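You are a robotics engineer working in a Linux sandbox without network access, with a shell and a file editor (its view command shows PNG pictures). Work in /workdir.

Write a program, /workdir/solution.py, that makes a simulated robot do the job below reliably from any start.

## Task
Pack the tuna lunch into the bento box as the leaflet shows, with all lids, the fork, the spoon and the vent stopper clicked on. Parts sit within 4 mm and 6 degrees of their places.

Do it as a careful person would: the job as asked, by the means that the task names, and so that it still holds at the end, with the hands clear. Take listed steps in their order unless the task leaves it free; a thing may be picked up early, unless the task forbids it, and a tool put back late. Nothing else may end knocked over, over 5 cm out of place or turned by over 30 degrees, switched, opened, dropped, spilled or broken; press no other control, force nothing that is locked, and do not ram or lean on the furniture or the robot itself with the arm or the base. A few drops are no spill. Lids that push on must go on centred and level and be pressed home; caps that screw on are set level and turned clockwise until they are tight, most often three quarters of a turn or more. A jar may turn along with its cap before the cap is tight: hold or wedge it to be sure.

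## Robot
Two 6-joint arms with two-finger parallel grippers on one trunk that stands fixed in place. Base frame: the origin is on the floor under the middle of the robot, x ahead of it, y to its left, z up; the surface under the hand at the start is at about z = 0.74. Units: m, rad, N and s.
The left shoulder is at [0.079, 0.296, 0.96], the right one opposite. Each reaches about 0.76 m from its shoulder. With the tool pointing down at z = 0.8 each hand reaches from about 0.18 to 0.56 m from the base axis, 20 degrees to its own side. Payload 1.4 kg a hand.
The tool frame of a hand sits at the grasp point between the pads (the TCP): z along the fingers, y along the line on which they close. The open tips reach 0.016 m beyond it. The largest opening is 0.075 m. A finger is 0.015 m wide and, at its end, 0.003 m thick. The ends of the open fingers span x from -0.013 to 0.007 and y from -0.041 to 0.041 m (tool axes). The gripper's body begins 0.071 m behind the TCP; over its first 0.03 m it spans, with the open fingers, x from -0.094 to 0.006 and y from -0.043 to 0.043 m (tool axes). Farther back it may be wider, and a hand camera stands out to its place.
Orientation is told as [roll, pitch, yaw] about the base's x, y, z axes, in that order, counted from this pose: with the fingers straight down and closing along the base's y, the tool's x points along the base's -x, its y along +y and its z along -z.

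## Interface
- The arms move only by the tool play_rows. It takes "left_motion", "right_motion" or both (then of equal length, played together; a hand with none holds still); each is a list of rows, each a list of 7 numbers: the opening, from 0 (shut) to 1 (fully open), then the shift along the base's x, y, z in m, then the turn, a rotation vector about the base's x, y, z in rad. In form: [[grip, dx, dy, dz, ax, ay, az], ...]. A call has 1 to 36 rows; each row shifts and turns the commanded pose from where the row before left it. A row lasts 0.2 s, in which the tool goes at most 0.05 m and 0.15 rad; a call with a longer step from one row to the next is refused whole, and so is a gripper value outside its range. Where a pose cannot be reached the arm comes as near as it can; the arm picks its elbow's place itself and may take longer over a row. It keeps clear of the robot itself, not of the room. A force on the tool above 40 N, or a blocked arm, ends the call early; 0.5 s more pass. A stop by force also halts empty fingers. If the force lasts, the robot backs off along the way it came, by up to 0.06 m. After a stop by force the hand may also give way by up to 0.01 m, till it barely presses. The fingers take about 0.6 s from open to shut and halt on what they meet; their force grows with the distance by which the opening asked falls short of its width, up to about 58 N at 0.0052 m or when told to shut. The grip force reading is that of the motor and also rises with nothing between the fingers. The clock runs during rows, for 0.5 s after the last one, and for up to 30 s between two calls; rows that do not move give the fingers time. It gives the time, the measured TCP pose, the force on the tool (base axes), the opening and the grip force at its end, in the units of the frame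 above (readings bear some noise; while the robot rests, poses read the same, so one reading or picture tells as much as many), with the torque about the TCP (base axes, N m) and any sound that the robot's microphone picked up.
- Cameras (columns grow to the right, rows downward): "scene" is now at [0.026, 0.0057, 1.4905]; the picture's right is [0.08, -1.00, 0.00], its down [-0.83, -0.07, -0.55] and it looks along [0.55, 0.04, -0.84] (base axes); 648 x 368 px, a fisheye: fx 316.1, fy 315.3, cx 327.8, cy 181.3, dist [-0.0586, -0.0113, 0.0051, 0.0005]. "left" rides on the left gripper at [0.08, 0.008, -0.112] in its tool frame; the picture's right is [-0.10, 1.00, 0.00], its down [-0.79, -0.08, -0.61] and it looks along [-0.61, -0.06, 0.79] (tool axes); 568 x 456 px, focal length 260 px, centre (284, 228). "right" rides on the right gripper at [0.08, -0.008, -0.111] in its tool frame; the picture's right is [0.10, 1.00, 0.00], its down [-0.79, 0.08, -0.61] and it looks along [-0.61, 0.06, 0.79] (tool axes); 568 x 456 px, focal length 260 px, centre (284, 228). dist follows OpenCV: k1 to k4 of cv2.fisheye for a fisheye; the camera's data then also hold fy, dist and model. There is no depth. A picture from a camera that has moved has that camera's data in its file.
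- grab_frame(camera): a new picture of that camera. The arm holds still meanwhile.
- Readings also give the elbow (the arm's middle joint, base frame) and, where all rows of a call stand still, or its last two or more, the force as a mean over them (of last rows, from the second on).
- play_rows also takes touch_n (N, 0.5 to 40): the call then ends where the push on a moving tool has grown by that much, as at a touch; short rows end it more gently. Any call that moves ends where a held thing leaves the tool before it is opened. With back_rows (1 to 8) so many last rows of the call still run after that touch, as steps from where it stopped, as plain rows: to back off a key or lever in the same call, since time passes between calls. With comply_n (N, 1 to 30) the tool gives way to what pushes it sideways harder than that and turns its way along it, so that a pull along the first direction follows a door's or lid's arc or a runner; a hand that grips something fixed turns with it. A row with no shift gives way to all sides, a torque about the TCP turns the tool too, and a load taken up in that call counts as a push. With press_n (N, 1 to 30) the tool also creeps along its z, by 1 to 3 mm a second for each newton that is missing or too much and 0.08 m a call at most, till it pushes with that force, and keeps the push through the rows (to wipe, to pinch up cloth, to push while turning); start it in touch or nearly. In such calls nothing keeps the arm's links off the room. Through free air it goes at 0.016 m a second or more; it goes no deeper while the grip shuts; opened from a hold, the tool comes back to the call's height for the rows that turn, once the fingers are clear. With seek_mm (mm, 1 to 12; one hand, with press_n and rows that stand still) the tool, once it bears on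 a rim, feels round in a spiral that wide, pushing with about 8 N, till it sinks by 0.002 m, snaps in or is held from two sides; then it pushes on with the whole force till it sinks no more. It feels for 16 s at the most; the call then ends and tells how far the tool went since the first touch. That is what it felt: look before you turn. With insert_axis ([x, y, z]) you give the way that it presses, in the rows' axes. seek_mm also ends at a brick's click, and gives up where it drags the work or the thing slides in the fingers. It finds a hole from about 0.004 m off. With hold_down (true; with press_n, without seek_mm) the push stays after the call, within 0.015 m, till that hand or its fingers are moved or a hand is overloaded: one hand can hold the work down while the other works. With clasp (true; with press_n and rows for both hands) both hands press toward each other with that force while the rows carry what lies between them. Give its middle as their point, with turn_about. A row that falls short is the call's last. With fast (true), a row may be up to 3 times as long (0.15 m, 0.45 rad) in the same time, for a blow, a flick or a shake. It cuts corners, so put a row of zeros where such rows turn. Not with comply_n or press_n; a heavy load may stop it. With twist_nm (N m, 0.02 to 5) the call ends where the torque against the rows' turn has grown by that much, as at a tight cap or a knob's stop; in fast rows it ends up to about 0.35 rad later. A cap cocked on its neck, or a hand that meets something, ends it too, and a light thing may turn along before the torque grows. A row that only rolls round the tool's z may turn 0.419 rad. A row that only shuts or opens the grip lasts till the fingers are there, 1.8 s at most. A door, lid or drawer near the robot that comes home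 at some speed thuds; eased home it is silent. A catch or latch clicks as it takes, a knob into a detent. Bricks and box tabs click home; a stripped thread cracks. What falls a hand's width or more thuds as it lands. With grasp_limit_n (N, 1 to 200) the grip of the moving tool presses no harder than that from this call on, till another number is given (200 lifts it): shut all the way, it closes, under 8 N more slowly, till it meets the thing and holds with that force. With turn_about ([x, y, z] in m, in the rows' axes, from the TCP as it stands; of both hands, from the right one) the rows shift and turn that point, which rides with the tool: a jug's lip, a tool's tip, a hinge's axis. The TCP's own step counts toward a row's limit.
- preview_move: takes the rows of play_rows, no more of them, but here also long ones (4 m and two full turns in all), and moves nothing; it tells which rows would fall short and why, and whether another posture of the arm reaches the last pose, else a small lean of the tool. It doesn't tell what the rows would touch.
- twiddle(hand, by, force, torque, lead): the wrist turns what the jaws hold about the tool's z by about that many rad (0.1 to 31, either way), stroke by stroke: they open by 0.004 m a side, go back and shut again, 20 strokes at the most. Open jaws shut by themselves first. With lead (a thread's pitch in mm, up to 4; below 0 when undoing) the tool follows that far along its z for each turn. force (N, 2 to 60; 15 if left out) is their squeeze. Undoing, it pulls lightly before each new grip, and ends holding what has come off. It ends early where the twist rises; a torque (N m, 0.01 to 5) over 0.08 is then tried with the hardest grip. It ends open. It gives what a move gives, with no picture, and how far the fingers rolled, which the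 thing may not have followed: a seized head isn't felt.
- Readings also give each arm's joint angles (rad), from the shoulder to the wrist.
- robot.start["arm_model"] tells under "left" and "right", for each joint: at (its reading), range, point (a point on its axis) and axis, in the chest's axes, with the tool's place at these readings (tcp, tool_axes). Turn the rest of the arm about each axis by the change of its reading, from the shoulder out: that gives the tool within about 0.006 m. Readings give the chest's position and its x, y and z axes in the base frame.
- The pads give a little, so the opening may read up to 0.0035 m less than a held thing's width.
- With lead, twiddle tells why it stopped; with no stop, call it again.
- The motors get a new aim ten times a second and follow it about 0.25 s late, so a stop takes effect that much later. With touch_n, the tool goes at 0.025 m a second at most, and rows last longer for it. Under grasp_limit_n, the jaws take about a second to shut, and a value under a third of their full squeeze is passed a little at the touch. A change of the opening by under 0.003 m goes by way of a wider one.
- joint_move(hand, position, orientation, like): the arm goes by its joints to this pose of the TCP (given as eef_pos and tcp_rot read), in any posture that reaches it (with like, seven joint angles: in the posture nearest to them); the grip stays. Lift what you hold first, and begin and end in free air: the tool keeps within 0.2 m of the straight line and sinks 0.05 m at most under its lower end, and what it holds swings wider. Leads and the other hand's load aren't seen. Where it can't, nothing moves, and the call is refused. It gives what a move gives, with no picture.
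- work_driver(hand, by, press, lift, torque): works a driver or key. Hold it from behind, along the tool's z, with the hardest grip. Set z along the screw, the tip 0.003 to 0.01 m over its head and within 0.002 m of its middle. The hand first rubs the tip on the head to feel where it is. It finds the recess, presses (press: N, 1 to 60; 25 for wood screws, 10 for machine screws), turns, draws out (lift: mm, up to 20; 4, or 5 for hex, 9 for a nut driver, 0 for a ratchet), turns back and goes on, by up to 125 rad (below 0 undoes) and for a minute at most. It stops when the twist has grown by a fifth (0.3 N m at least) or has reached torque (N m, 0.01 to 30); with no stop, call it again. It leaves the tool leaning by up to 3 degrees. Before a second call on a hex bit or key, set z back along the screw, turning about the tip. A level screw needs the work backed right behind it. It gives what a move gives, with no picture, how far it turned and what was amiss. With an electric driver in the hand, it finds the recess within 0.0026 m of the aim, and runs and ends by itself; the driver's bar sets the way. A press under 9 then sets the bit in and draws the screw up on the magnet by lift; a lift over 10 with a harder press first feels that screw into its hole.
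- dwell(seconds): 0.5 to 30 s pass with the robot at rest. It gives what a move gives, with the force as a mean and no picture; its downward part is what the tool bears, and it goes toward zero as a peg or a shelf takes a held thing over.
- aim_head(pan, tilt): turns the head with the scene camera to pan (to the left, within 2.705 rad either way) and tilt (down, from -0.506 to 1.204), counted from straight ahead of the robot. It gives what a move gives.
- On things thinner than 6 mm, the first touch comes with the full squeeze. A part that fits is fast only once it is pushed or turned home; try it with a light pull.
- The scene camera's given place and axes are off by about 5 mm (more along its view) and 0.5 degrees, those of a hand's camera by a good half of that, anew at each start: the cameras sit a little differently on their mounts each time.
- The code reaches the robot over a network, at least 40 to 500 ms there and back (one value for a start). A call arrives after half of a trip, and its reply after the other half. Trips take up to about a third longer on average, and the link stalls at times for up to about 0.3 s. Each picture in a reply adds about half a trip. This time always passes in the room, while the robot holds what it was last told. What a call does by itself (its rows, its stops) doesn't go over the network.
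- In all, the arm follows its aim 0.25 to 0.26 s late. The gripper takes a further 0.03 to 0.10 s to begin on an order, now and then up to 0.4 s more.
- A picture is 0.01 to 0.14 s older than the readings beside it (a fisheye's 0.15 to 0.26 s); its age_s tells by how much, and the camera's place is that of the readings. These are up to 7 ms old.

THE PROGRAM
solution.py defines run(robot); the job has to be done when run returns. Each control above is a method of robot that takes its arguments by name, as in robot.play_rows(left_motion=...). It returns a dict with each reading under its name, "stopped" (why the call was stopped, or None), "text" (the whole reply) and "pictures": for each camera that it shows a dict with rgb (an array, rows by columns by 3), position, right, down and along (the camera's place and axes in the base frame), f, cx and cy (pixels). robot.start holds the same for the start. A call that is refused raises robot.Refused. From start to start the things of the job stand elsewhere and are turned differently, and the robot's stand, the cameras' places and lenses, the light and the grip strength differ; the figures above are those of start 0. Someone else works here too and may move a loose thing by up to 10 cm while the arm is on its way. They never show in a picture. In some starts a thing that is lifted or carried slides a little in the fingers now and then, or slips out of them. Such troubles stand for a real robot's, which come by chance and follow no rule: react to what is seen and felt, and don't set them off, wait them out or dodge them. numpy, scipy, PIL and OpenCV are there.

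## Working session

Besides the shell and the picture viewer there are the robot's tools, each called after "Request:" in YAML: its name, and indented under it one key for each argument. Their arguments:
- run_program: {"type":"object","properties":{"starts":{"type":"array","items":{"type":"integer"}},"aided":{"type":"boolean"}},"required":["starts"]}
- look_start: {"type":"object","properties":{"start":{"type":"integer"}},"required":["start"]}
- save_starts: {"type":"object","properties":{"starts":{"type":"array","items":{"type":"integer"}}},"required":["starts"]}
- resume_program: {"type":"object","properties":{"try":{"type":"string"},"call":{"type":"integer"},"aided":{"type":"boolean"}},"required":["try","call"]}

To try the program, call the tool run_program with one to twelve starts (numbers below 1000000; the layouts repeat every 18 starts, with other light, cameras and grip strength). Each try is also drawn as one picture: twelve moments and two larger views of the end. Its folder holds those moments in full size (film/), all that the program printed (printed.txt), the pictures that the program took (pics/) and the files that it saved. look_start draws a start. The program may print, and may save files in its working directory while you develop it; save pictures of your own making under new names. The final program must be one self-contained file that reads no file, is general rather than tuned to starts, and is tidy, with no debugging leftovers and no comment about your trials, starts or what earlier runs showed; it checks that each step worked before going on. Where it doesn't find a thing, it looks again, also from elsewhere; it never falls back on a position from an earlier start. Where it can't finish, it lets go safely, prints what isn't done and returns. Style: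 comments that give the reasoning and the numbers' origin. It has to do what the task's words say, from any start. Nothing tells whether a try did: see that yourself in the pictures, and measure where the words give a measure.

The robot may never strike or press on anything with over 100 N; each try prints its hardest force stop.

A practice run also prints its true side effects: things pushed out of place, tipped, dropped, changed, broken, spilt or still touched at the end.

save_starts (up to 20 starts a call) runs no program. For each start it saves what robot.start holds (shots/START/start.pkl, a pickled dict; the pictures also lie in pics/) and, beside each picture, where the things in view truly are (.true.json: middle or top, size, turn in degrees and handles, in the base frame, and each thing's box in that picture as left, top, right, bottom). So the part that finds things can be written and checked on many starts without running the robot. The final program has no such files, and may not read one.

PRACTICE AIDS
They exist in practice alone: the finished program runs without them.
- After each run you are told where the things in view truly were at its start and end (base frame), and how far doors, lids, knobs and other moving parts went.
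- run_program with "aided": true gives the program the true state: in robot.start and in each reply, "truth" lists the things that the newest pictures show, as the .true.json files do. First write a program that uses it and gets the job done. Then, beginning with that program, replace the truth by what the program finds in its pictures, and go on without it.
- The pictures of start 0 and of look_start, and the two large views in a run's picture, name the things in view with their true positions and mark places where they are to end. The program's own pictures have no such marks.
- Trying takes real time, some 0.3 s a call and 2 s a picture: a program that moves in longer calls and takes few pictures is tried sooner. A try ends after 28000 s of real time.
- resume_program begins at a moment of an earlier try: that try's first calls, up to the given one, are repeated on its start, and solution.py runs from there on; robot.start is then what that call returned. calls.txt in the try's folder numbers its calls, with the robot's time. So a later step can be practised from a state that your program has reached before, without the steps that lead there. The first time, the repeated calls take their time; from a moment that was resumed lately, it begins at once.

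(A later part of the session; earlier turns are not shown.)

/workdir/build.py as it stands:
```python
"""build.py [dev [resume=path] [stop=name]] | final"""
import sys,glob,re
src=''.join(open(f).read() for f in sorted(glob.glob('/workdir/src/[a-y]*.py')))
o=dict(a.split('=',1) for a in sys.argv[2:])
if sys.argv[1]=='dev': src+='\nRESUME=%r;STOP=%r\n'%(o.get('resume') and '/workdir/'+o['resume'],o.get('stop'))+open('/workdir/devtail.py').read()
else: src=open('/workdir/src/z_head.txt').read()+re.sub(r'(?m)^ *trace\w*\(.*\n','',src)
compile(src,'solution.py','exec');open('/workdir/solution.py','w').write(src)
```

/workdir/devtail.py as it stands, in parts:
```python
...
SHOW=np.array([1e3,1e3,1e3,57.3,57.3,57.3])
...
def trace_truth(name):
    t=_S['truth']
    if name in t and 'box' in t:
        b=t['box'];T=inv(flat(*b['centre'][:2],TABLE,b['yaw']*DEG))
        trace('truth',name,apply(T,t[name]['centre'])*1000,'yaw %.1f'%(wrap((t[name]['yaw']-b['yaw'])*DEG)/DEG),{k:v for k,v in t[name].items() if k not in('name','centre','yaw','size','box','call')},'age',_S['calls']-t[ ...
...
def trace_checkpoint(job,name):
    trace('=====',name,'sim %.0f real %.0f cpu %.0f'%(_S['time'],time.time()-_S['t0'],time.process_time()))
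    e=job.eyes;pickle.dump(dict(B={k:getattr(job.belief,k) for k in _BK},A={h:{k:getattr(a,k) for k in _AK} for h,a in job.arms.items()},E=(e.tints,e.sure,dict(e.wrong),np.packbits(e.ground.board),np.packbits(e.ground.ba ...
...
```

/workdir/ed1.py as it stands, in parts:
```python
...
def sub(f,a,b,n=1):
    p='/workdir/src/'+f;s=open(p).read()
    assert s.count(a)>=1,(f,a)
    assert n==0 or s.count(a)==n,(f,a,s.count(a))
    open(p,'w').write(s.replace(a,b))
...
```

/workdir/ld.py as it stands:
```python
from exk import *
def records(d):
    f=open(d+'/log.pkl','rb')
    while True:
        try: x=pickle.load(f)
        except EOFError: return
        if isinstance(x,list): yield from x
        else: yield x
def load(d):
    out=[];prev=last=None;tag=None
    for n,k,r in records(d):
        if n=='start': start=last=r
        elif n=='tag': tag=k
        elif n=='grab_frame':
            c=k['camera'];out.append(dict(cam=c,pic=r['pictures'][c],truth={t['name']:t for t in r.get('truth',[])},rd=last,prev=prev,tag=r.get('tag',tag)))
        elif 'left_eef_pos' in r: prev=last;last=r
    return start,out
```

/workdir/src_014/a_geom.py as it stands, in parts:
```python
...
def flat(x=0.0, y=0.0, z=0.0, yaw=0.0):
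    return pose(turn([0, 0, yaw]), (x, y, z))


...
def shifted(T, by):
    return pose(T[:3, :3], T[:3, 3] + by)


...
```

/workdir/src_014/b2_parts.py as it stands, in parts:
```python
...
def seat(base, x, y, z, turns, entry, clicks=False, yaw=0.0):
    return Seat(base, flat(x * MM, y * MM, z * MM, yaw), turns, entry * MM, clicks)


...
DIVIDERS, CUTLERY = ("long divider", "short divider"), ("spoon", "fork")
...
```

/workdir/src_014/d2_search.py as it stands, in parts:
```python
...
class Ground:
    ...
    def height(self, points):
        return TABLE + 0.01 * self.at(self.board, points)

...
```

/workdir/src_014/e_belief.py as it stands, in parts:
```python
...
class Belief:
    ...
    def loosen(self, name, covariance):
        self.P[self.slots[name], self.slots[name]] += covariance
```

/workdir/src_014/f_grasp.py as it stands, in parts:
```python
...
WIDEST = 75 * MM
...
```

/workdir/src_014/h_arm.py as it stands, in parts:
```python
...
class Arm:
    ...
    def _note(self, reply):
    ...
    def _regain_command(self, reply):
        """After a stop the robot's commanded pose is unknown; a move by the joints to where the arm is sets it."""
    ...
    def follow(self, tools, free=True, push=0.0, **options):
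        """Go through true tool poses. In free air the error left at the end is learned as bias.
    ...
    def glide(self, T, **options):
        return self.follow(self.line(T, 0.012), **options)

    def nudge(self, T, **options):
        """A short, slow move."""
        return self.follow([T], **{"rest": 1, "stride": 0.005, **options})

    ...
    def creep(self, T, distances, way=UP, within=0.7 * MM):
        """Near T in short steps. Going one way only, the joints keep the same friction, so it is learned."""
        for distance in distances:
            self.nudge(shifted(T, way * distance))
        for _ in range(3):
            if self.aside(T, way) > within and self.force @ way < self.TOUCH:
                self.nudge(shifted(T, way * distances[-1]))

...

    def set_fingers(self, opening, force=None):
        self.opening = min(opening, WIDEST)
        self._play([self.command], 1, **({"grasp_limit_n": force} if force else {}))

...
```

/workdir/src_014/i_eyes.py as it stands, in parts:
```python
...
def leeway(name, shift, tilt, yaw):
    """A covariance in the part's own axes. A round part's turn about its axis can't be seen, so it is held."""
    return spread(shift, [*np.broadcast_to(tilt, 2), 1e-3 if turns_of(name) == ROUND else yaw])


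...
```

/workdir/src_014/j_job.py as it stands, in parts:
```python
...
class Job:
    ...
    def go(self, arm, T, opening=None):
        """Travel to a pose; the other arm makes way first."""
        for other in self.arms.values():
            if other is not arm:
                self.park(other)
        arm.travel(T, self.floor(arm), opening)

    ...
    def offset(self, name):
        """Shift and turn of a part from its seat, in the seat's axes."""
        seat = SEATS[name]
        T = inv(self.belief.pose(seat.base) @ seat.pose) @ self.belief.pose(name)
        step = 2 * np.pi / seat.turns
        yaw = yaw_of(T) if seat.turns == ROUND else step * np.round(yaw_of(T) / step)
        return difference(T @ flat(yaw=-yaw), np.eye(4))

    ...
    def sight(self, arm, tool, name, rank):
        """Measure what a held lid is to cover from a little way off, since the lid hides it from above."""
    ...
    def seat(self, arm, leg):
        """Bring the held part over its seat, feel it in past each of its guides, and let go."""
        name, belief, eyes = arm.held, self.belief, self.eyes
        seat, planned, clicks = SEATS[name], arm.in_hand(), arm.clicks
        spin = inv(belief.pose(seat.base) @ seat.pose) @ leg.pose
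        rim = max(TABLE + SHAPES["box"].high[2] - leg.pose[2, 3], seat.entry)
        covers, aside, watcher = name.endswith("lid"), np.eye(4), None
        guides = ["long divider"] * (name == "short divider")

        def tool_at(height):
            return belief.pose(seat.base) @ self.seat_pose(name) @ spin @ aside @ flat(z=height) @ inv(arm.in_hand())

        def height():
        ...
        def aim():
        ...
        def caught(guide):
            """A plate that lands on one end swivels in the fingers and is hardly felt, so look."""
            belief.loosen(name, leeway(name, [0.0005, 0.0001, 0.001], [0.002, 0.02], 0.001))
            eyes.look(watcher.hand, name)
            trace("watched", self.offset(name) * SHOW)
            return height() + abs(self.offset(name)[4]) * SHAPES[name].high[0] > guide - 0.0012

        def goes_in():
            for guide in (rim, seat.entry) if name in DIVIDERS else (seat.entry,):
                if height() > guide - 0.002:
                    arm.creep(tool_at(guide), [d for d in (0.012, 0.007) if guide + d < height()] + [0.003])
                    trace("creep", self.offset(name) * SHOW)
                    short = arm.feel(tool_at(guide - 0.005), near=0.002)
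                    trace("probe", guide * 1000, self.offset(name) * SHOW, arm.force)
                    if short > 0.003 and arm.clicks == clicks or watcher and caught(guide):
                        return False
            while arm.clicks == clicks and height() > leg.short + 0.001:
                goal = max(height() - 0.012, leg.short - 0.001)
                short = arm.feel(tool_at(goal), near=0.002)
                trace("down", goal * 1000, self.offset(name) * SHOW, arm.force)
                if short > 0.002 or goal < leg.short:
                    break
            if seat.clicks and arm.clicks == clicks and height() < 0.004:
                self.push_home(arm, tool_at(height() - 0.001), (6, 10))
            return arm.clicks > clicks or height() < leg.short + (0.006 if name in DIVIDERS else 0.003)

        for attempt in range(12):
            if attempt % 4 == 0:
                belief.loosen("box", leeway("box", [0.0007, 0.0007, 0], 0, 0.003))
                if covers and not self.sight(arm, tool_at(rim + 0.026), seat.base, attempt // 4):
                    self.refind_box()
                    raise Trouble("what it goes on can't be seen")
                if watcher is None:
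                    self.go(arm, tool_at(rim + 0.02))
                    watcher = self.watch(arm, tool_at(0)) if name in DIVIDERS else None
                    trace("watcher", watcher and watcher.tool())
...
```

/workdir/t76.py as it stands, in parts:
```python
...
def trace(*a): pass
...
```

```bash
cd /workdir && cat tr.sh && grep -n "CHECK\|checkpoint" runs/014_start52/trace.txt | head -20; grep -n "tub lid" runs/014_start52/trace.txt | cut -c1-220 | head -20
```

```text
#!/bin/bash
# tr.sh RUN from to [all]
f=$(ls -d /workdir/runs/$1*|head -1)/trace.txt
if [ "$4" = all ]; then P='^$'; else P='^[0-9]+ (track|identify|again|search|calibrate|look .*\) $)'; fi
awk -v a=${2:-0} -v b=${3:-99999} '!($1+0>0) || ($1>=a && $1<=b)' $f | grep -Ev "$P" | sed -E 's/ +/ /g;s/\[ /[/g;s/ \]/]/g;s/\.0+ / /g;s/\. / /g;s/\.\]/]/g;s/.foot_top_z.: //;s/ age 0//' | cut -c1-${W:-150}
5:4 search scene tub lid 0.878 <[ 411.  -260.4  745. ] [ 0.  0. 67.]>
193:126 identify tub lid (( lid 8 0.720 42.000))
244:169 ===== tub lid sim 353 real 356 cpu 46
246:169 route tub lid ((right 0 0 [ 406 -268  765] 75 0) (right 2 0 [ 310 -194  768] 75 0) (left 2 30 [ 310 -188  769] 75 0) (left 1 30 [450 233 804] 64 0))
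248:172 track tub lid 0.695 0.383 0.610
249:172 look right pic 48 (tub lid) 
251:177 gap tub lid 0.059 <[-0.4 -0.5 19.2] [-179.8    0.  -179.8]>
253:177 route tub lid ((right 2 0 [ 505 -311  759] 75 0) (right 2 50 [ 485 -316  756] 75 0) (right 1 50 [449 206 802] 64 0))
255:179 track tub lid 0.807 0.362 0.932
256:179 look right pic 49 (tub lid) 
257:185 route tub lid ((right 0 50 [ 487 -317  755] 75 0) (right 1 50 [449 206 802] 64 0))
259:187 track tub lid 0.738 0.369 1.301
261:187 look right pic 50 (tub lid) 
263:192 gap tub lid 0.058 <[-1.2 -0.7 26.1] [-179.9  -49.9  179.9]>
264:192 route tub lid ((right 1 50 [449 206 802] 64 0))
270:196 track tub lid 0.721 0.236 2.082
271:196 look right pic 52 (tub lid) 
274:198 track tub lid 0.688 0.233 0.249
275:198 look right pic 53 (tub lid) 
280:206 track tub lid 0.708 0.233 0.257
```

```bash
cd /workdir && W=130 ./tr.sh 014_start52 192 260 | head -70
```

```text
0 ===== long divider sim 0 real 1 cpu 1
192 gap tub lid 0.058 <[-1.2 -0.7 26.1] [-179.9 -49.9 179.9]>
192 route tub lid ((right 1 50 [449 206 802] 64 0))
195 watcher None
196 aimed [3.5 0.6 35.1 -0.3 3.1 0]
198 aimed [-0.1 1.2 13.7 0.2 0.8 -0]
200 creep [-0 0.3 11.5 -0 -0.2 0.1]
204 probe 7 [0.3 -0.1 6.1 0.1 -0.2 -0.1] [-1.9 -3.8 4.9]
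206 aimed [-1.7 0.4 18.5 0.4 0.6 -0.2]
209 creep [-1 0.2 8.9 0.1 0.3 0.1]
211 probe 7 [0 -1.3 6.8 -0.3 -0.1 -0.4] [3.7 4.1 5.7]
213 aimed [-1.8 -0.2 12 0.5 0.6 -0.6]
217 creep [0.6 -0.8 11.1 -0 -0.1 0.2]
220 probe 7 [1.7 -2.1 7.3 -0.3 -0.5 -0.1] [-0.9 -0.7 4.5]
222 aimed [-0.9 0.2 15.3 0.5 0.6 -0.1]
224 creep [0.3 0.9 12.1 -0.3 -0.3 -0]
227 probe 7 [2.2 -1 7.4 -0.3 -0.3 -0.2] [-2.4 -2.8 4.4]
230 watcher None
231 aimed [3.8 0.5 39.2 0 -0.3 0.2]
233 aimed [0.9 -0.8 24.8 0 -0.3 0]
239 creep [-1.9 -0.4 8.8 0 0.1 -0.1]
241 probe 7 [-1.1 -0.8 6.8 0 0.1 -0.3] [-8.4 -8.8 4.9]
243 aimed [-0.2 -2.7 15.6 0.4 0.5 -0.3]
248 creep [2 -1.4 11.1 -0.1 -0.1 -0]
251 probe 7 [1.5 -3.2 7.2 -0.2 -0.1 -0.5] [-1.8 -2.3 4.9]
253 aimed [-1.3 3.5 13.2 0.7 0.7 -0.3]
256 creep [-0.4 0.9 10.3 -0.2 0 0]
257 probe 7 [-0.2 0.3 7.5 -0.1 -0.1 -0.2] [-0.7 -0.6 4.3]
259 aimed [-1.6 0.6 14 0.9 0.6 0.1]
```

```bash
cd /workdir && cat ed1.py && cat > e5.py <<'EOF'
from ed1 import *
sub('h_arm','''    def set_fingers(self''','''    def seek(self, width, push):
        """Let the robot feel round on a rim, in a spiral this wide (mm), until the held part sinks in."""
        reply = self.robot.play_rows(**{self.hand + "_motion": [[self.opening / WIDEST, 0, 0, 0, 0, 0, 0]] * 2},
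                                     press_n=push, seek_mm=width, insert_axis=[0, 0, -1])
        self._note(reply)
        trace("seek", reply["stopped"], reply["text"][-400:].replace("\\n", " / "), self.force)
        self._regain_command(reply)

    def set_fingers(self''')
sub('j_job','''                    if short > 0.003 and arm.clicks == clicks or watcher and caught(guide):
''','''                    if short > 0.003 and arm.clicks == clicks and name not in DIVIDERS:
                        arm.seek(4, 8)
                        short = height() - (guide - 0.005)
                        trace("sought", self.offset(name) * SHOW, arm.force)
                        trace_truth(name)
                        trace_truth(seat.base)
                    if short > 0.003 and arm.clicks == clicks or watcher and caught(guide):
''')
EOF
python e5.py && python build.py dev resume=runs/014_start52/ck_169.pkl "stop=tub lid"
```

```text
import re
def sub(f,a,b,n=1):
    p='/workdir/src/'+f;s=open(p).read()
    assert s.count(a)>=1,(f,a)
    assert n==0 or s.count(a)==n,(f,a,s.count(a))
    open(p,'w').write(s.replace(a,b))
def between(f,a,b,new):
    p='/workdir/src/'+f;s=open(p).read();i=s.index(a);j=s.index(b,i) if b else len(s)
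    open(p,'w').write(s[:i]+new+s[j:])Traceback (most recent call last):
  File "/workdir/e5.py", line 2, in <module>
    sub('h_arm','''    def set_fingers(self''','''    def seek(self, width, push):
    ~~~^^^^^^^^^^^^^^^^^^^^^^^^^^^^^^^^^^^^^^^^^^^^^^^^^^^^^^^^^^^^^^^^^^^^^^^^^^^
            """Let the robot feel round on a rim, in a spiral this wide (mm), until the held part sinks in."""
            ^^^^^^^^^^^^^^^^^^^^^^^^^^^^^^^^^^^^^^^^^^^^^^^^^^^^^^^^^^^^^^^^^^^^^^^^^^^^^^^^^^^^^^^^^^^^^^^^^^
    ...<5 lines>...
    
    
        def set_fingers(self''')
        ^^^^^^^^^^^^^^^^^^^^^^^^
  File "/workdir/ed1.py", line 3, in sub
    p='/workdir/src/'+f;s=open(p).read()
                          ~~~~^^^
FileNotFoundError: [Errno 2] No such file or directory: '/workdir/src/h_arm'
```

Request:
resume_program:
  try: "014_start52"
  call: 169
  aided: true

```text
start 52: the program crashed; ended at 353 s after 0 calls; force stops 0; side effects: none; picture: runs/015_start52/film.png
truly, at the start (base frame, m): bento box middle [0.371, 0.226, 0.771], turned -92.0 degrees; long divider middle [0.36, 0.47, 0.776], turned 4.0 degrees; short divider middle [0.49, 0.624, 0.776], turned -86.0 degrees; ice pack middle [0.573, -0.116, 0.748], turned -71.0 degrees; tuna salad tub middle [0.477, -0.019, 0.766], turned -84.0 degrees; cracker pack middle [0.247, -0.01, 0.772], turned 0.0 degrees; mayonnaise pot middle [0.365, -0.009, 0.77], turned -21.0 degrees; celery pot middle [0.209, -0.21, 0.77], turned -5.0 degrees; onion pot middle [0.497, -0.211, 0.77], turned 13.0 degrees; salad tub lid middle [0.406, -0.267, 0.753], turned 72.0 degrees; mayonnaise pot lid middle [0.22, -0.31, 0.745], turned -82.0 degrees; celery pot lid middle [0.41, -0.134, 0.755], turned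 67.0 degrees; onion pot lid middle [0.218, 0.11, 0.745], turned -67.0 degrees; bento lid middle [0.311, 0.658, 0.767], turned -119.0 degrees; lunch fork middle [0.288, 0.415, 0.762], turned 4.0 degrees; lunch spoon middle [0.438, 0.426, 0.762], turned 4.0 degrees
truly, at the end (base frame, m): bento box middle [0.41, 0.176, 0.771], turned -92.0 degrees; long divider middle [0.401, 0.176, 0.77], turned -92.0 degrees; short divider middle [0.446, 0.145, 0.77], turned 178.0 degrees; ice pack middle [0.449, 0.222, 0.752], turned -92.0 degrees; tuna salad tub middle [0.449, 0.222, 0.776], turned -92.0 degrees; cracker pack middle [0.247, -0.01, 0.772], turned 0.0 degrees; mayonnaise pot middle [0.365, -0.009, 0.77], turned -21.0 degrees; celery pot middle [0.209, -0.21, 0.77], turned -5.0 degrees; onion pot middle [0.497, -0.211, 0.77], turned 13.0 degrees; salad tub lid middle [0.406, -0.267, 0.753], turned 72.0 degrees; mayonnaise pot lid middle [0.22, -0.31, 0.745], turned -82.0 degrees; celery pot lid middle [0.41, -0.134, 0.755], turned 67.0 degrees; onion pot lid middle [0.218, 0.11, 0.745], turned -67.0 degrees; bento lid middle [0.311, 0.658, 0.767], turned -119.0 degrees; lunch fork middle [0.288, 0.415, 0.762], turned 4.0 degrees; lunch spoon middle [0.438, 0.426, 0.762], turned 4.0 degrees
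Traceback (most recent call last):
  File "solution.py", line 2577, in run
    _S['start']=robot.start;pickle.dump(('start',{},robot.start),_L);job=Job(robot)
                                                                         ~~~^^^^^^^
  File "solution.py", line 1944, in __init__
    self.robot, self.belief = robot, Belief(robot.start)
                                     ~~~~~~^^^^^^^^^^^^^
  File "solution.py", line 857, in __init__
    self.mount[hand] = inv(reading) @ View(start["pictures"][hand]).given
                                           ~~~~~~~~~~~~~~~~~^^^^^^
KeyError: 'right'
```

```bash
cd /workdir && sed -i "s#p='/workdir/src/'+f;#p='/workdir/src/'+f.removesuffix('.py')+'.py';#" ed1.py && python e5.py && python build.py dev resume=runs/014_start52/ck_169.pkl "stop=tub lid" && echo ok
```

```text
ok
```

Request:
resume_program:
  try: "014_start52"
  call: 169
  aided: true

```text
start 52: the program ran to its end; ended at 455 s after 45 calls; force stops 0; side effects: none; picture: runs/016_start52/film.png
truly, at the start (base frame, m): bento box middle [0.371, 0.226, 0.771], turned -92.0 degrees; long divider middle [0.36, 0.47, 0.776], turned 4.0 degrees; short divider middle [0.49, 0.624, 0.776], turned -86.0 degrees; ice pack middle [0.573, -0.116, 0.748], turned -71.0 degrees; tuna salad tub middle [0.477, -0.019, 0.766], turned -84.0 degrees; cracker pack middle [0.247, -0.01, 0.772], turned 0.0 degrees; mayonnaise pot middle [0.365, -0.009, 0.77], turned -21.0 degrees; celery pot middle [0.209, -0.21, 0.77], turned -5.0 degrees; onion pot middle [0.497, -0.211, 0.77], turned 13.0 degrees; salad tub lid middle [0.406, -0.267, 0.753], turned 72.0 degrees; mayonnaise pot lid middle [0.22, -0.31, 0.745], turned -82.0 degrees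; celery pot lid middle [0.41, -0.134, 0.755], turned 67.0 degrees; onion pot lid middle [0.218, 0.11, 0.745], turned -67.0 degrees; bento lid middle [0.311, 0.658, 0.767], turned -119.0 degrees; lunch fork middle [0.288, 0.415, 0.762], turned 4.0 degrees; lunch spoon middle [0.438, 0.426, 0.762], turned 4.0 degrees
truly, at the end (base frame, m): bento box middle [0.413, 0.167, 0.771], turned -92.0 degrees; long divider middle [0.404, 0.168, 0.77], turned -92.0 degrees; short divider middle [0.449, 0.136, 0.77], turned 178.0 degrees; ice pack middle [0.452, 0.214, 0.752], turned -92.0 degrees; tuna salad tub middle [0.453, 0.214, 0.776], turned -93.0 degrees; cracker pack middle [0.247, -0.01, 0.772], turned 0.0 degrees; mayonnaise pot middle [0.365, -0.009, 0.77], turned -21.0 degrees; celery pot middle [0.209, -0.21, 0.77], turned -5.0 degrees; onion pot middle [0.497, -0.211, 0.77], turned 13.0 degrees; salad tub lid middle [0.453, 0.225, 0.793], turned 87.0 degrees; mayonnaise pot lid middle [0.22, -0.31, 0.745], turned -82.0 degrees; celery pot lid middle [0.41, -0.134, 0.755], turned 67.0 degrees; onion pot lid middle [0.218, 0.11, 0.745], turned -67.0 degrees; bento lid middle [0.311, 0.658, 0.767], turned -119.0 degrees; lunch fork middle [0.288, 0.415, 0.762], turned 4.0 degrees; lunch spoon middle [0.438, 0.426, 0.762], turned 4.0 degrees
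```

```bash
cd /workdir && W=420 ./tr.sh 016_start52 192 260 | head -40
```

```text
192 gap tub lid 0.058 <[-0.1 -0.5 26.7] [-179.7 -50.2 179.9]>
192 route tub lid ((right 1 50 [449 206 803] 64 0))
195 watcher None
196 aimed [3.8 1.9 38.9 0.2 -0.2 0.1]
198 aimed [1.9 1.5 21.1 0.5 0.1 0.2]
202 creep [-0.6 -0.3 10 -0.1 -0 0.1]
205 probe 7 [3.3 -3 7.1 -0.8 -1.1 -0.2] [-0.9 -1.5 2.8]
206 reply right the right tool went since the first touch: [0.0039, -0.0081, 0.001]
206 seek None : 32.6 / right_joint angles: [0.796, 1.077, 0.0, 1.253, -0.225, 0.974, -0.572] / right_elbow: [0.2377, -0.1186, 1.086] / right joints allow a turn about the tool's z of: [2.618, -1.396] / the right tool went since the first touch: [0.0039, -0.0081, 0.001] / chest position: [-0.0002, -0.0002, 0.9599] / chest axes: [[1.0, 0.0, 0.0002], [0.0, 1.0, 0.0001], [-0.0002, -0.0001, 1.0]] / head pan, tilt: [-0.002
207 sought [8.1 -9.5 14.5 -9 -14.4 2.3] [-2.1 -4.3 -2.7]
207 truth tub lid [-62.7 48.8 61] yaw -179 {'tilt': 8, [0.792, 0.81]} box (0.413 0.167 0.771) -92.000
207 truth tub [-47.4 38.4 36] yaw 0 {'tilt': 0, [0.76, 0.792]} box (0.413 0.167 0.771) -92.000
209 aimed [-3.3 -1 23.9 1.5 10.7 -0.5]
209 TROUBLE tub lid it has slid in the fingers
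209 cost inf
209 route tub lid None
209 TROUBLE tub lid no way was found to go on
209 cost inf
209 route tub lid None
209 TROUBLE tub lid no way was found to go on
209 cost inf
209 route tub lid None
209 TROUBLE tub lid no way was found to go on
209 cost inf
209 route tub lid None
209 TROUBLE tub lid no way was found to go on
209 cost inf
209 route tub lid None
209 TROUBLE tub lid no way was found to go on
209 cost inf
209 route tub lid None
209 TROUBLE tub lid no way was found to go on
209 cost inf
209 route tub lid None
209 TROUBLE tub lid no way was found to go on
209 cost inf
209 route tub lid None
209 TROUBLE tub lid no way was found to go on
209 cost inf
209 route tub lid None
```

```bash
cd /workdir && cp src_014/*.py src/ && cat > e5.py <<'EOF'
from ed1 import *
sub('h_arm','''    def set_fingers(self''','''    def stir(self, T, radius, push):
        """Go once round T in a level circle while pushing down lightly (N)."""
        angles = np.arange(13) * np.pi / 6
        self.follow([shifted(T, radius * np.array([np.cos(a), np.sin(a), 0])) for a in angles], free=False, push=push, rest=0)

    def set_fingers(self''')
sub('j_job','''        for attempt in range(12):
''','''        self.sight(arm, tool_at(rim + 0.026), seat.base, 0)
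        self.go(arm, tool_at(rim + 0.02))
        for attempt in range(12):
            arm.glide(tool_at(seat.entry + 0.016))
            belief.loosen("box", leeway("box", [0.0015, 0.0015, 0], 0, 0.008))
            aim()
            guide = seat.entry
            aside = flat(*(0.0015 * np.array([np.cos(2.4 * attempt), np.sin(2.4 * attempt)])))
            arm.creep(tool_at(guide), [d for d in (0.012, 0.007) if guide + d < height()] + [0.003])
            trace("creep", self.offset(name) * SHOW)
            push = (1, 2.5)[attempt % 2]
            arm.nudge(tool_at(guide - 0.002), free=False, push=push)
            trace("probe", push, self.offset(name) * SHOW, arm.force)
            for radius in (0.0012, 0.0024, 0.0036, 0.003, 0.002):
                if height() < guide - 0.0018:
                    break
                arm.stir(tool_at(guide - 0.002), radius, push)
                trace("stir", radius * 1000, self.offset(name) * SHOW, arm.force)
            trace_truth(name)
            trace_truth("tub")
        raise RuntimeError
        for attempt in range(12):
''')
sub('j_job','''        name, belief, eyes = arm.held, self.belief, self.eyes
        seat, planned''','''        name, belief, eyes = arm.held, self.belief, self.eyes
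        trace_checkpoint(self, "seat " + name)
        seat, planned''')
EOF
python e5.py && python build.py dev resume=runs/014_start52/ck_169.pkl "stop=tub lid" && echo ok
```

```text
ok
```

Request:
resume_program:
  try: "014_start52"
  call: 169
  aided: true

```text
start 52: the program ran to its end; ended at 531 s after 108 calls; force stops 0; side effects: lb tub lid is still touched; picture: runs/017_start52/film.png
truly, at the start (base frame, m): bento box middle [0.371, 0.226, 0.771], turned -92.0 degrees; long divider middle [0.36, 0.47, 0.776], turned 4.0 degrees; short divider middle [0.49, 0.624, 0.776], turned -86.0 degrees; ice pack middle [0.573, -0.116, 0.748], turned -71.0 degrees; tuna salad tub middle [0.477, -0.019, 0.766], turned -84.0 degrees; cracker pack middle [0.247, -0.01, 0.772], turned 0.0 degrees; mayonnaise pot middle [0.365, -0.009, 0.77], turned -21.0 degrees; celery pot middle [0.209, -0.21, 0.77], turned -5.0 degrees; onion pot middle [0.497, -0.211, 0.77], turned 13.0 degrees; salad tub lid middle [0.406, -0.267, 0.753], turned 72.0 degrees; mayonnaise pot lid middle [0.22, -0.31, 0.745], turned -82.0 degrees; celery pot lid middle [0.41, -0.134, 0.755], turned 67.0 degrees; onion pot lid middle [0.218, 0.11, 0.745], turned -67.0 degrees; bento lid middle [0.311, 0.658, 0.767], turned -119.0 degrees; lunch fork middle [0.288, 0.415, 0.762], turned 4.0 degrees; lunch spoon middle [0.438, 0.426, 0.762], turned 4.0 degrees
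truly, at the end (base frame, m): bento box middle [0.41, 0.175, 0.771], turned -92.0 degrees; long divider middle [0.401, 0.175, 0.77], turned -92.0 degrees; short divider middle [0.446, 0.144, 0.77], turned 178.0 degrees; ice pack middle [0.449, 0.222, 0.752], turned -92.0 degrees; tuna salad tub middle [0.449, 0.222, 0.776], turned -91.0 degrees; cracker pack middle [0.247, -0.01, 0.772], turned 0.0 degrees; mayonnaise pot middle [0.365, -0.009, 0.77], turned -21.0 degrees; celery pot middle [0.209, -0.21, 0.77], turned -5.0 degrees; onion pot middle [0.497, -0.211, 0.77], turned 13.0 degrees; salad tub lid middle [0.448, 0.226, 0.796], turned 89.0 degrees; celery pot lid middle [0.41, -0.134, 0.755], turned 67.0 degrees; onion pot lid middle [0.218, 0.11, 0.745], turned -67.0 degrees; bento lid middle [0.311, 0.658, 0.767], turned -119.0 degrees; lunch fork middle [0.288, 0.415, 0.762], turned 4.0 degrees; lunch spoon middle [0.438, 0.426, 0.762], turned 4.0 degrees; bento leaflet middle [0.714, 0.18, 0.873], turned -100.0 degrees
tep(name)
    ~~~~~~~~~^^^^^^
  File "solution.py", line 2497, in step
    (self.seat if legs[0].kind == SEAT else self.put_down)(holder, legs[0])
    ~~~~~~~~~~~~~~~~~~~~~~~~~~~~~~~~~~~~~~~~~~~~~~~~~~~~~~^^^^^^^^^^^^^^^^^
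  File "solution.py", line 2353, in seat
    raise RuntimeError
RuntimeError
```

```bash
cd /workdir && W=110 ./tr.sh 017_start52 192 460 | grep -v "truth tub \[" | cut -d'{' -f1 | head -110
```

```text
196 aimed [2.8 -0.6 23.9 0.2 -0 0.1]
199 creep [1.7 -0.6 7.6 -0.2 -0.1 0.1]
200 probe 1 [1 -0.6 6.2 0.2 0.1 0.3] [-11.5 -11.4 1.8]
201 stir 1.200 [1.7 -0.8 6.2 0 -0.3 0.1] [-0.3 0.8 1.4]
202 stir 2.400 [-1.5 1.8 1 1 0.9 0.4] [-3.5 -3.1 0.9]
202 truth tub lid [-47.4 38.4 52] yaw -179 
204 aimed [-0.5 -1 18.7 0.3 0.8 -0]
206 creep [-1.4 1.3 10.5 -0.1 0 0.2]
207 probe 2.500 [-2 2.6 0.1 0.6 0.5 0] [-2.7 -1.1 0.6]
207 truth tub lid [-47.3 37.4 51] yaw -180 
209 aimed [2.8 -2 24.2 -0.1 -0.3 0.1]
213 creep [-0.6 -1.6 9.7 0.2 0.4 -0.1]
214 probe 1 [0.1 -0.9 5.1 0 -0.3 0.1] [-10.2 -9.3 3.9]
214 truth tub lid [-50.4 40.3 57] yaw -179 
216 aimed [-1.6 1.4 11.8 0.8 0.6 0.3]
220 creep [0.8 1.4 11.3 0 0.1 -0.2]
221 probe 2.500 [-1.5 3.5 0.2 0.5 0.8 -0] [-1.5 -2.6 2]
221 truth tub lid [-47.3 37.4 52] yaw -180 
223 aimed [-1 -0.8 16.5 0.5 0.7 -0.6]
226 creep [-0.8 -0.4 11.5 -0.1 -0.1 0]
227 probe 1 [-3.3 1.8 -0.3 0.5 0.4 0.1] [-2.7 -2.6 1.7]
227 truth tub lid [-48.3 37.3 51] yaw -179 
229 aimed [-3.5 -0.7 16.5 0.5 0.5 -0.1]
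234 creep [-0.1 -0.2 5.6 0 0.4 -0.2]
235 probe 2.500 [-1.1 1.3 4.4 0.5 0.8 -0.3] [-0.3 -0.2 1.2]
235 truth tub lid [-51.3 37.2 56] yaw -179 
237 aimed [3.6 -1.5 24.5 0.1 -0.1 -0.1]
241 creep [-0 1.5 12 0.1 -0.1 0.1]
242 probe 1 [-0.5 1.7 5.6 0.2 0 -0.2] [-2.3 -1.7 1.5]
243 stir 1.200 [-0.1 1.1 5 0.3 0.3 -0.1] [-3.3 -3.9 1.3]
243 truth tub lid [-52.3 36.2 56] yaw -179 
245 aimed [-0.8 1.8 16.8 0.4 0.4 -0.1]
249 creep [-1 -1 8.6 0 0.1 0]
250 probe 2.500 [-3 0.9 3.8 0.6 0.4 0.1] [-3.9 -2.8 2.6]
250 truth tub lid [-49.4 38.3 56] yaw -179 
252 aimed [-1.1 -1.5 18.9 0.5 0.5 0.3]
255 creep [1.2 1.1 9.1 0.3 0.1 0.1]
256 probe 1 [2 1.7 5.4 0.1 -0 0.1] [1.1 1.2 2.4]
257 stir 1.200 [1.3 1.9 4.8 0.4 0.3 0] [-12.9 -12.8 2.6]
257 truth tub lid [-53.3 37.2 56] yaw -179 
259 aimed [1.8 0.1 17 0.4 0.6 -0.2]
261 creep [-1 0.3 11.4 -0.2 -0.2 0.1]
262 probe 2.500 [-3.6 1.9 3 0.3 0.5 0] [6.9 6.8 0.7]
262 truth tub lid [-47.3 37.4 54] yaw -179 
264 aimed [-2.7 0.3 18 0.4 0.2 0.2]
268 creep [0.8 -1.9 10.6 -0 0.1 -0]
269 probe 1 [0.7 -0.4 5.3 0.3 -0.1 -0.1] [2.5 2 2.8]
270 stir 1.200 [0.4 -1.3 5.2 0.3 0 -0.1] [-3.9 -2.7 2.1]
271 stir 2.400 [0.4 -2 5.1 0.5 0.1 -0.1] [-3.6 -3 0.8]
271 truth tub lid [-53.4 38.2 56] yaw -179 
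273 aimed [-1.1 1.2 13.7 1 0.8 0]
276 creep [1 1.2 11.3 -0.2 -0.1 0]
277 probe 2.500 [0.2 3 4.3 0.3 0.2 -0.1] [3 2.2 4.3]
277 truth tub lid [-52.3 36.2 56] yaw -179 
277 Traceback (most recent call last):
 File "solution.py", line 2612, in run
 try: job.run()
 ~~~~~~~^^
 File "solution.py", line 2541, in run
 if not self.pack(name):
 ~~~~~~~~~^^^^^^
 File "solution.py", line 2618, in _pack2
 ok=_pack(s,name)
 File "solution.py", line 2518, in pack
 self.step(name)
 ~~~~~~~~~^^^^^^
 File "solution.py", line 2497, in step
 (self.seat if legs[0].kind == SEAT else self.put_down)(holder, legs[0])
 ~~~~~~~~~~~~~~~~~~~~~~~~~~~~~~~~~~~~~~~~~~~~~~~~~~~~~~^^^^^^^^^^^^^^^^^
 File "solution.py", line 2353, in seat
 raise RuntimeError
RuntimeError

277 END sim 530 real 126 cpu 7 MB 157
```

```bash
cd /workdir && cp src_014/*.py src/ && cat dev.py | head -90; cat t72.py; cat t75.py; ls runs/014_start50/pics | grep scene
```

```text
import glob,pickle,time,sys
def source(pat='[a-y]*.py'): return ''.join(open(f).read() for f in sorted(glob.glob('/workdir/src/'+pat)))
exec(compile(source(),'src','exec'))
from ld import records
np.set_printoptions(linewidth=200,suppress=True,precision=2)
def draw(view,items,others=(),scale=2,crop=None):
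    im=cv2.resize(np.clip(view.image,0,255).astype(np.uint8),None,fx=scale,fy=scale,interpolation=cv2.INTER_CUBIC)
    for i,(m,T) in enumerate(items):
        e=visible_edges(view,m,T,[*others,*items[:i],*items[i+1:]])
        for u,c in zip(e['pixel'],e['contrast']): cv2.circle(im,tuple(np.round(((u+.5)*scale-.5)*16).astype(int)),12,(255,0,255) if c else (255,255,0),-1,cv2.LINE_AA,4)
    if crop is not None: crop=[int(max(c,0)*scale) for c in crop];im=im[crop[1]:crop[3],crop[0]:crop[2]]
    return im
def around(view,m,T,others=(),size=300,more=()):
    uv=view.project(apply(T,m.corners));lo,hi=np.maximum(uv.min(0),0),np.minimum(uv.max(0),[view.width,view.height]);c=(lo+hi)/2;w=max((hi-lo).max()/2+8,20)
    sc=int(np.clip(np.ceil(size/2/w),1,8));im=draw(view,[(m,T),*more],others,sc,(*(c-w),*(c+w)))
    if im.size==0: return np.zeros((size,size,3),np.uint8)
    f=size/max(im.shape[:2]);return cv2.resize(im,None,fx=f,fy=f,interpolation=cv2.INTER_AREA)
def label(im,t): im=np.ascontiguousarray(im);cv2.putText(im,str(t),(2,12),0,0.45,(0,0,0),3);cv2.putText(im,str(t),(2,12),0,0.45,(255,255,255),1);return im
def show(ims,out='/workdir/v/a.png',cols=1):
    if not isinstance(ims,list): ims=[ims]
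    h=max(i.shape[0] for i in ims);w=max(i.shape[1] for i in ims);W=np.zeros((h*((len(ims)+cols-1)//cols),w*cols,3),np.uint8)
    for k,i in enumerate(ims): W[k//cols*h:k//cols*h+i.shape[0],k%cols*w:k%cols*w+i.shape[1]]=i
    cv2.imwrite(out,W[...,::-1])
def optimise(mk,par,V,free,its=3,sig=(0.002,0.02),prior=1.0,zero_mean=False):
    """V: [view,T,others,(cov about the guess T0)]"""
    par=dict(par)
    for it in range(its):
        M=mk(par);Ms=[]
        for k in free:
            for d in (0.01,-0.01):
                m=mk({**par,k:par[k]+d})
                if len(m.edges)==len(M.edges): break
            Ms.append((m,d))
        A=np.eye(len(free))/prior**2;b=np.zeros(len(free));sc=[];rs=[]
        for e in V:
            v=e[0];cov=e[3] if len(e)>3 else spread(*sig);F=Fit(v,M,e[1],cov,e[2],tries=6)
            if F.score==0: continue
            T=F.T;S=F.edges;S['point']=edge_points(M,T,S['index'])['point'];S['pixel']=v.project(S['point']);J=edge_jacobian(v,S,apply(T,M.middle))
            x=difference(T@flat(*M.middle),e[1]@flat(*M.middle))
            if len(e)<4: e[1]=T;x*=0
            K=np.stack([((v.project(edge_points(m,T,S['index'])['point'])-S['pixel'])*S['normal']).sum(1)/d for m,d in Ms],1);w=F.w*0.3;r=F.residual
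            H=(J.T*w)@J+np.linalg.inv(cov);C=(J.T*w)@K
            A+=(K.T*w)@K-C.T@np.linalg.solve(H,C);b+=(K.T*w)@r-C.T@np.linalg.solve(H,(J.T*w)@r-np.linalg.solve(cov,x));sc.append(F.score);rs.append(np.sqrt((w*r*r).sum()/w.sum()))
        x=np.linalg.solve(A,b)
        for k,d in zip(free,x): par[k]+=d*1.3
    print('n %d score %.3f rms %.3f'%(len(sc),np.mean(sc),np.mean(rs)),{k:round(float(par[k]),2) for k in free})
    return par
NAME={'bento box':'box','tuna salad tub':'tub','salad tub lid':'tub lid','cracker pack':'crackers','bento lid':'lid','lunch fork':'fork','lunch spoon':'spoon','vent stopper':'stopper'}
def truths(L): return {NAME.get(t['name'],t['name']):t for t in L}
def tpose(t):
    T=flat(*t['centre'][:2],t['centre'][2]-t['size'][2]/2,t['yaw']*DEG)
    return T@flat(0,-.003) if t['name']=='long divider' else T
def trace(*a): pass
SHOW=np.array([1e3,1e3,1e3,57.3,57.3,57.3]);trace_truth=trace_move=trace_reply=trace_look=trace_checkpoint=trace
def checkpoint(path):
    c=pickle.load(open(path,'rb'));B=Belief(c['start']);B.__dict__.update(c['B']);B.shape.update({n:SHAPES[n] for n in B.nominal});G=Ground()
    G.board,G.bare=[np.unpackbits(x)[:250*560].reshape(250,560)>0 for x in c['E'][3:5]];return B,G,c
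def fp(T): return '<%s %s>'%(np.round(T[:3,3]*1000),np.round(np.degrees(Rotation.from_matrix(T[:3,:3]).as_euler('xyz'))))
def groundmap(B,G):
    im=np.dstack([G.bare*120+G.board*100,G.bare*120+G.board*60,G.bare*120]).astype(np.uint8)
    for n in B.parent:
        cells=(apply(B.pose(n),SHAPES[n].corners)[:,1::-1]-G.CORNER[::-1])/G.CELL;cv2.polylines(im,[cv2.convexHull(np.int32(cells))],True,(0,255,0))
    return cv2.resize(im[::-1,::-1],None,fx=2,fy=2,interpolation=cv2.INTER_NEAREST)
class _Fake:
    class Refused(Exception): pass
    def __init__(s,start): s.start=start;s.next=None
    def grab_frame(s,camera): return dict(pictures={camera:s.next})
def fakejob(path):
    c=pickle.load(open(path,'rb'));r=_Fake(c['start']);job=Job(r);B=job.belief;B.__dict__.update(c['B']);B.shape.update({n:SHAPES[n] for n in B.nominal})
    for h,a in c['A'].items(): job.arms[h].__dict__.update(a)
    e=job.eyes;e.tints,e.sure,w,b,b2=c['E'][:5];e.ground.board,e.ground.bare=[np.unpackbits(x)[:250*560].reshape(250,560)>0 for x in(b,b2)];job.done=c['done'];return job
def pictures(d):
    out={};i=0
    for n,k,r in records(d):
        if n=='start': pass
        if n=='grab_frame': last=(k['camera'],r['pictures'][k['camera']])
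        if n=='look': out[k['pic']]=(*last,k)
    return out
def _fm(a):
    if isinstance(a,np.ndarray) and a.shape==(4,4): return fp(a)
    if isinstance(a,(float,np.floating)): return '%.2f'%a
    if isinstance(a,(list,tuple)): return '('+' '.join(map(_fm,a))+')'
    return str(a)
def verbose(*only):
    global trace
    trace=lambda *a: print(*map(_fm,a)) if not only or a[0] in only else None
from dev import *
def at(d,call):
    W=None
    for n,k,r in records(d):
        if n=='look' and k['call']<=call: W={m:k['camera']@T for m,T in k['W'].items()}
    return W
if __name__=='__main__':
    d,call,name=sys.argv[1],int(sys.argv[2]),sys.argv[3]
    ck=max((int(f.split('_')[-1][:-4]),f) for f in glob.glob(d+'/ck_*') if int(f.split('_')[-1][:-4])<=call)[1]
    B,G,c=checkpoint(ck);W=at(d,call)
    for m,T in W.items():
        B.put(m,SHAPES[m],T,spread(.001,.01))
    print(fp(B.pose(name)),fp(B.pose(SEATS[name].base)))
    R=Route(B,G,name);log=collections.Counter();cc=R._collision_cost
    def f(hand,g,T,kind):
        r=cc(hand,g,T,kind);log[hand,int(kind),bool(np.isfinite(r[0]))]+=1;return r
    R._collision_cost=f;t=time.time();L=R.find();print(time.time()-t,dict(log))
    for l in L or []: print(l.hand,l.kind,fp(l.pose),fp(l.pose@l.grasp@pose(FINGERS_DOWN)))
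    show(groundmap(B,G),'v/b.png')
from dev import *
import json,dev
ST={0:(.54,.62),1:(.31,.29),4:(.585,.435),5:(.55,.43),12:(.64,.62),13:(.55,.39),16:(.52,.30),17:(.25,.40)}
def world(st,name):
    s=pickle.load(open(f'shots/{st}/start.pkl','rb'));B=Belief(s);T={}
    for c in('scene','left','right'): T.update(truths(json.load(open(f'shots/{st}/pics/000_{c}.true.json'))['things']))
    for n,t in T.items():
        P=tpose(t)
        if t['tilt']>45: P=flat(*t['centre'][:2],.74,1)@stance(n,np.pi/2)
        B.put(n,SHAPES[n],P,spread(.001,.01))
    G=Ground();G.bare[:]=(G.points[...,0]>max(.19,T['long divider']['centre'][0]-.2))&(G.points[...,0]<.58)&(G.points[...,1]<T['long divider']['centre'][1]-.08)
    for n in list(SEATS)[:list(SEATS).index(name)]: B.put(n,SHAPES[n],SEATS[n].pose,spread(.001,.01),SEATS[n].base)
    return B,G
def explain(B,G,name):
    R=Route(B,G,name);log=collections.Counter();cc=R._collision_cost
    def f(hand,g,T,kind):
        r=cc(hand,g,T,kind);log[hand[0],int(kind),bool(np.isfinite(r[0]))]+=1;return r
    R._collision_cost=f;L=R.find();print(name,fp(B.pose(name)),'seat',fp(B.pose(SEATS[name].base)@SEATS[name].pose),'%.1f'%0,dict(log))
    for l in L or []: print('  ',l.hand,l.kind,fp(l.pose@l.grasp@pose(FINGERS_DOWN)),round(l.opening*1000))
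if __name__=='__main__':
    for a in sys.argv[1:]:
        st,name=a.split(':');explain(*world(int(st),name),name)
000_scene.json
000_scene.png
005_scene.json
005_scene.png
190_scene.json
190_scene.png
199_scene.json
199_scene.png
210_scene.json
210_scene.png
221_scene.json
221_scene.png
227_scene.json
227_scene.png
233_scene.json
233_scene.png
239_scene.json
239_scene.png
245_scene.json
245_scene.png
255_scene.json
255_scene.png
265_scene.json
265_scene.png
521_scene.json
521_scene.png
529_scene.json
529_scene.png
552_scene.json
552_scene.png
560_scene.json
560_scene.png
568_scene.json
568_scene.png
576_scene.json
576_scene.png
584_scene.json
584_scene.png
592_scene.json
592_scene.png
600_scene.json
600_scene.png
608_scene.json
608_scene.png
```

```bash
cd /workdir && python - <<'EOF'
import cv2,numpy as np
a=[cv2.imread('runs/014_start50/pics/%s_scene.png'%n) for n in ('190','521')]
cv2.imwrite('v/a.png',cv2.resize(np.vstack(a),None,fx=1.4,fy=1.4,interpolation=cv2.INTER_CUBIC))
EOF
grep -n "search scene tub \|identify tub " runs/014_start50/trace.txt | cut -c1-160 | head -12; grep "=====" runs/014_start50/trace.txt | cut -c1-40 | tr '\n' ';'
```

```text
5:4 search scene tub lid 0.840 <[ 467.5 -320.8  745. ] [ 0.  0. 77.]>
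16:4 search scene tub 0.442 <[640.7 -56.  745. ] [ 0.  0. -4.]>
182:130 identify tub ((tub 1 0.340 3.900))
206:152 identify tub ((tub 110 0.560 39.400) (tub 70 0.470 17.000) (tub 0 0.200 2.000) (tub 83 0.250 2.000) (tub 97 0.270 2.000))
215:159 search scene tub 0.444 <[616.9 -31.5 745. ] [ 0.  0. 90.]>
217:161 identify tub ((tub 25 0.370 17.800) (tub 158 0.410 13.600) (tub 101 0.350 11.200) (tub 156 0.360 6.200) (tub 65 0.370 5.100))
220:163 identify tub ((tub 25 0.180 18.500) (tub 158 0.230 17.000) (tub 100 0.220 11.600) (tub 47 0.410 10.500) (tub 133 0.410 7.500))
223:165 identify tub ((tub 109 0.220 72.700) (tub 79 0.590 36.700) (tub 143 0.300 21.600) (tub 25 0.130 18.700) (tub 101 0.490 17.500))
226:167 search scene tub 0.441 <[640.7 -56.  745. ] [ 0.  0. -6.]>
228:169 identify tub ((tub 0 0.200 2.000) (tub 83 0.150 2.000) (tub 97 0.180 2.000) (tub 80 0.180 2.000) (tub 100 0.190 2.000))
231:171 identify tub ((tub 25 0.560 56.700) (tub 83 0.070 2.000) (tub 97 0.070 2.000) (tub 80 0.070 2.000))
239:177 search scene tub 0.448 <[652.8 -50.4 745. ] [ 0.  0. 90.]>
0 ===== long divider sim 0 real 1 cpu 1;88 ===== short divider sim 198 real 222 ;125 ===== ice pack sim 260 real 286 cpu ;150 ===== tub sim 302 real 325 cpu 39;235 ===== tub lid sim 622 real 627 cpu 1;235 ===== mayonnaise pot sim 622 real 62;279 ===== celery pot sim 710 real 696 cp;305 ===== onion pot sim 757 real 730 cpu;327 ===== mayonnaise pot lid sim 799 rea;351 ===== celery pot lid sim 833 real 78;376 ===== onion pot lid sim 878 real 826;403 ===== crackers sim 920 real 858 cpu ;426 ===== lid sim 957 real 885 cpu 137;469 ===== spoon sim 1033 real 940 cpu 14;567 ===== fork sim 1398 real 1273 cpu 28;619 ===== stopper sim 1496 real 1342 cpu;
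```

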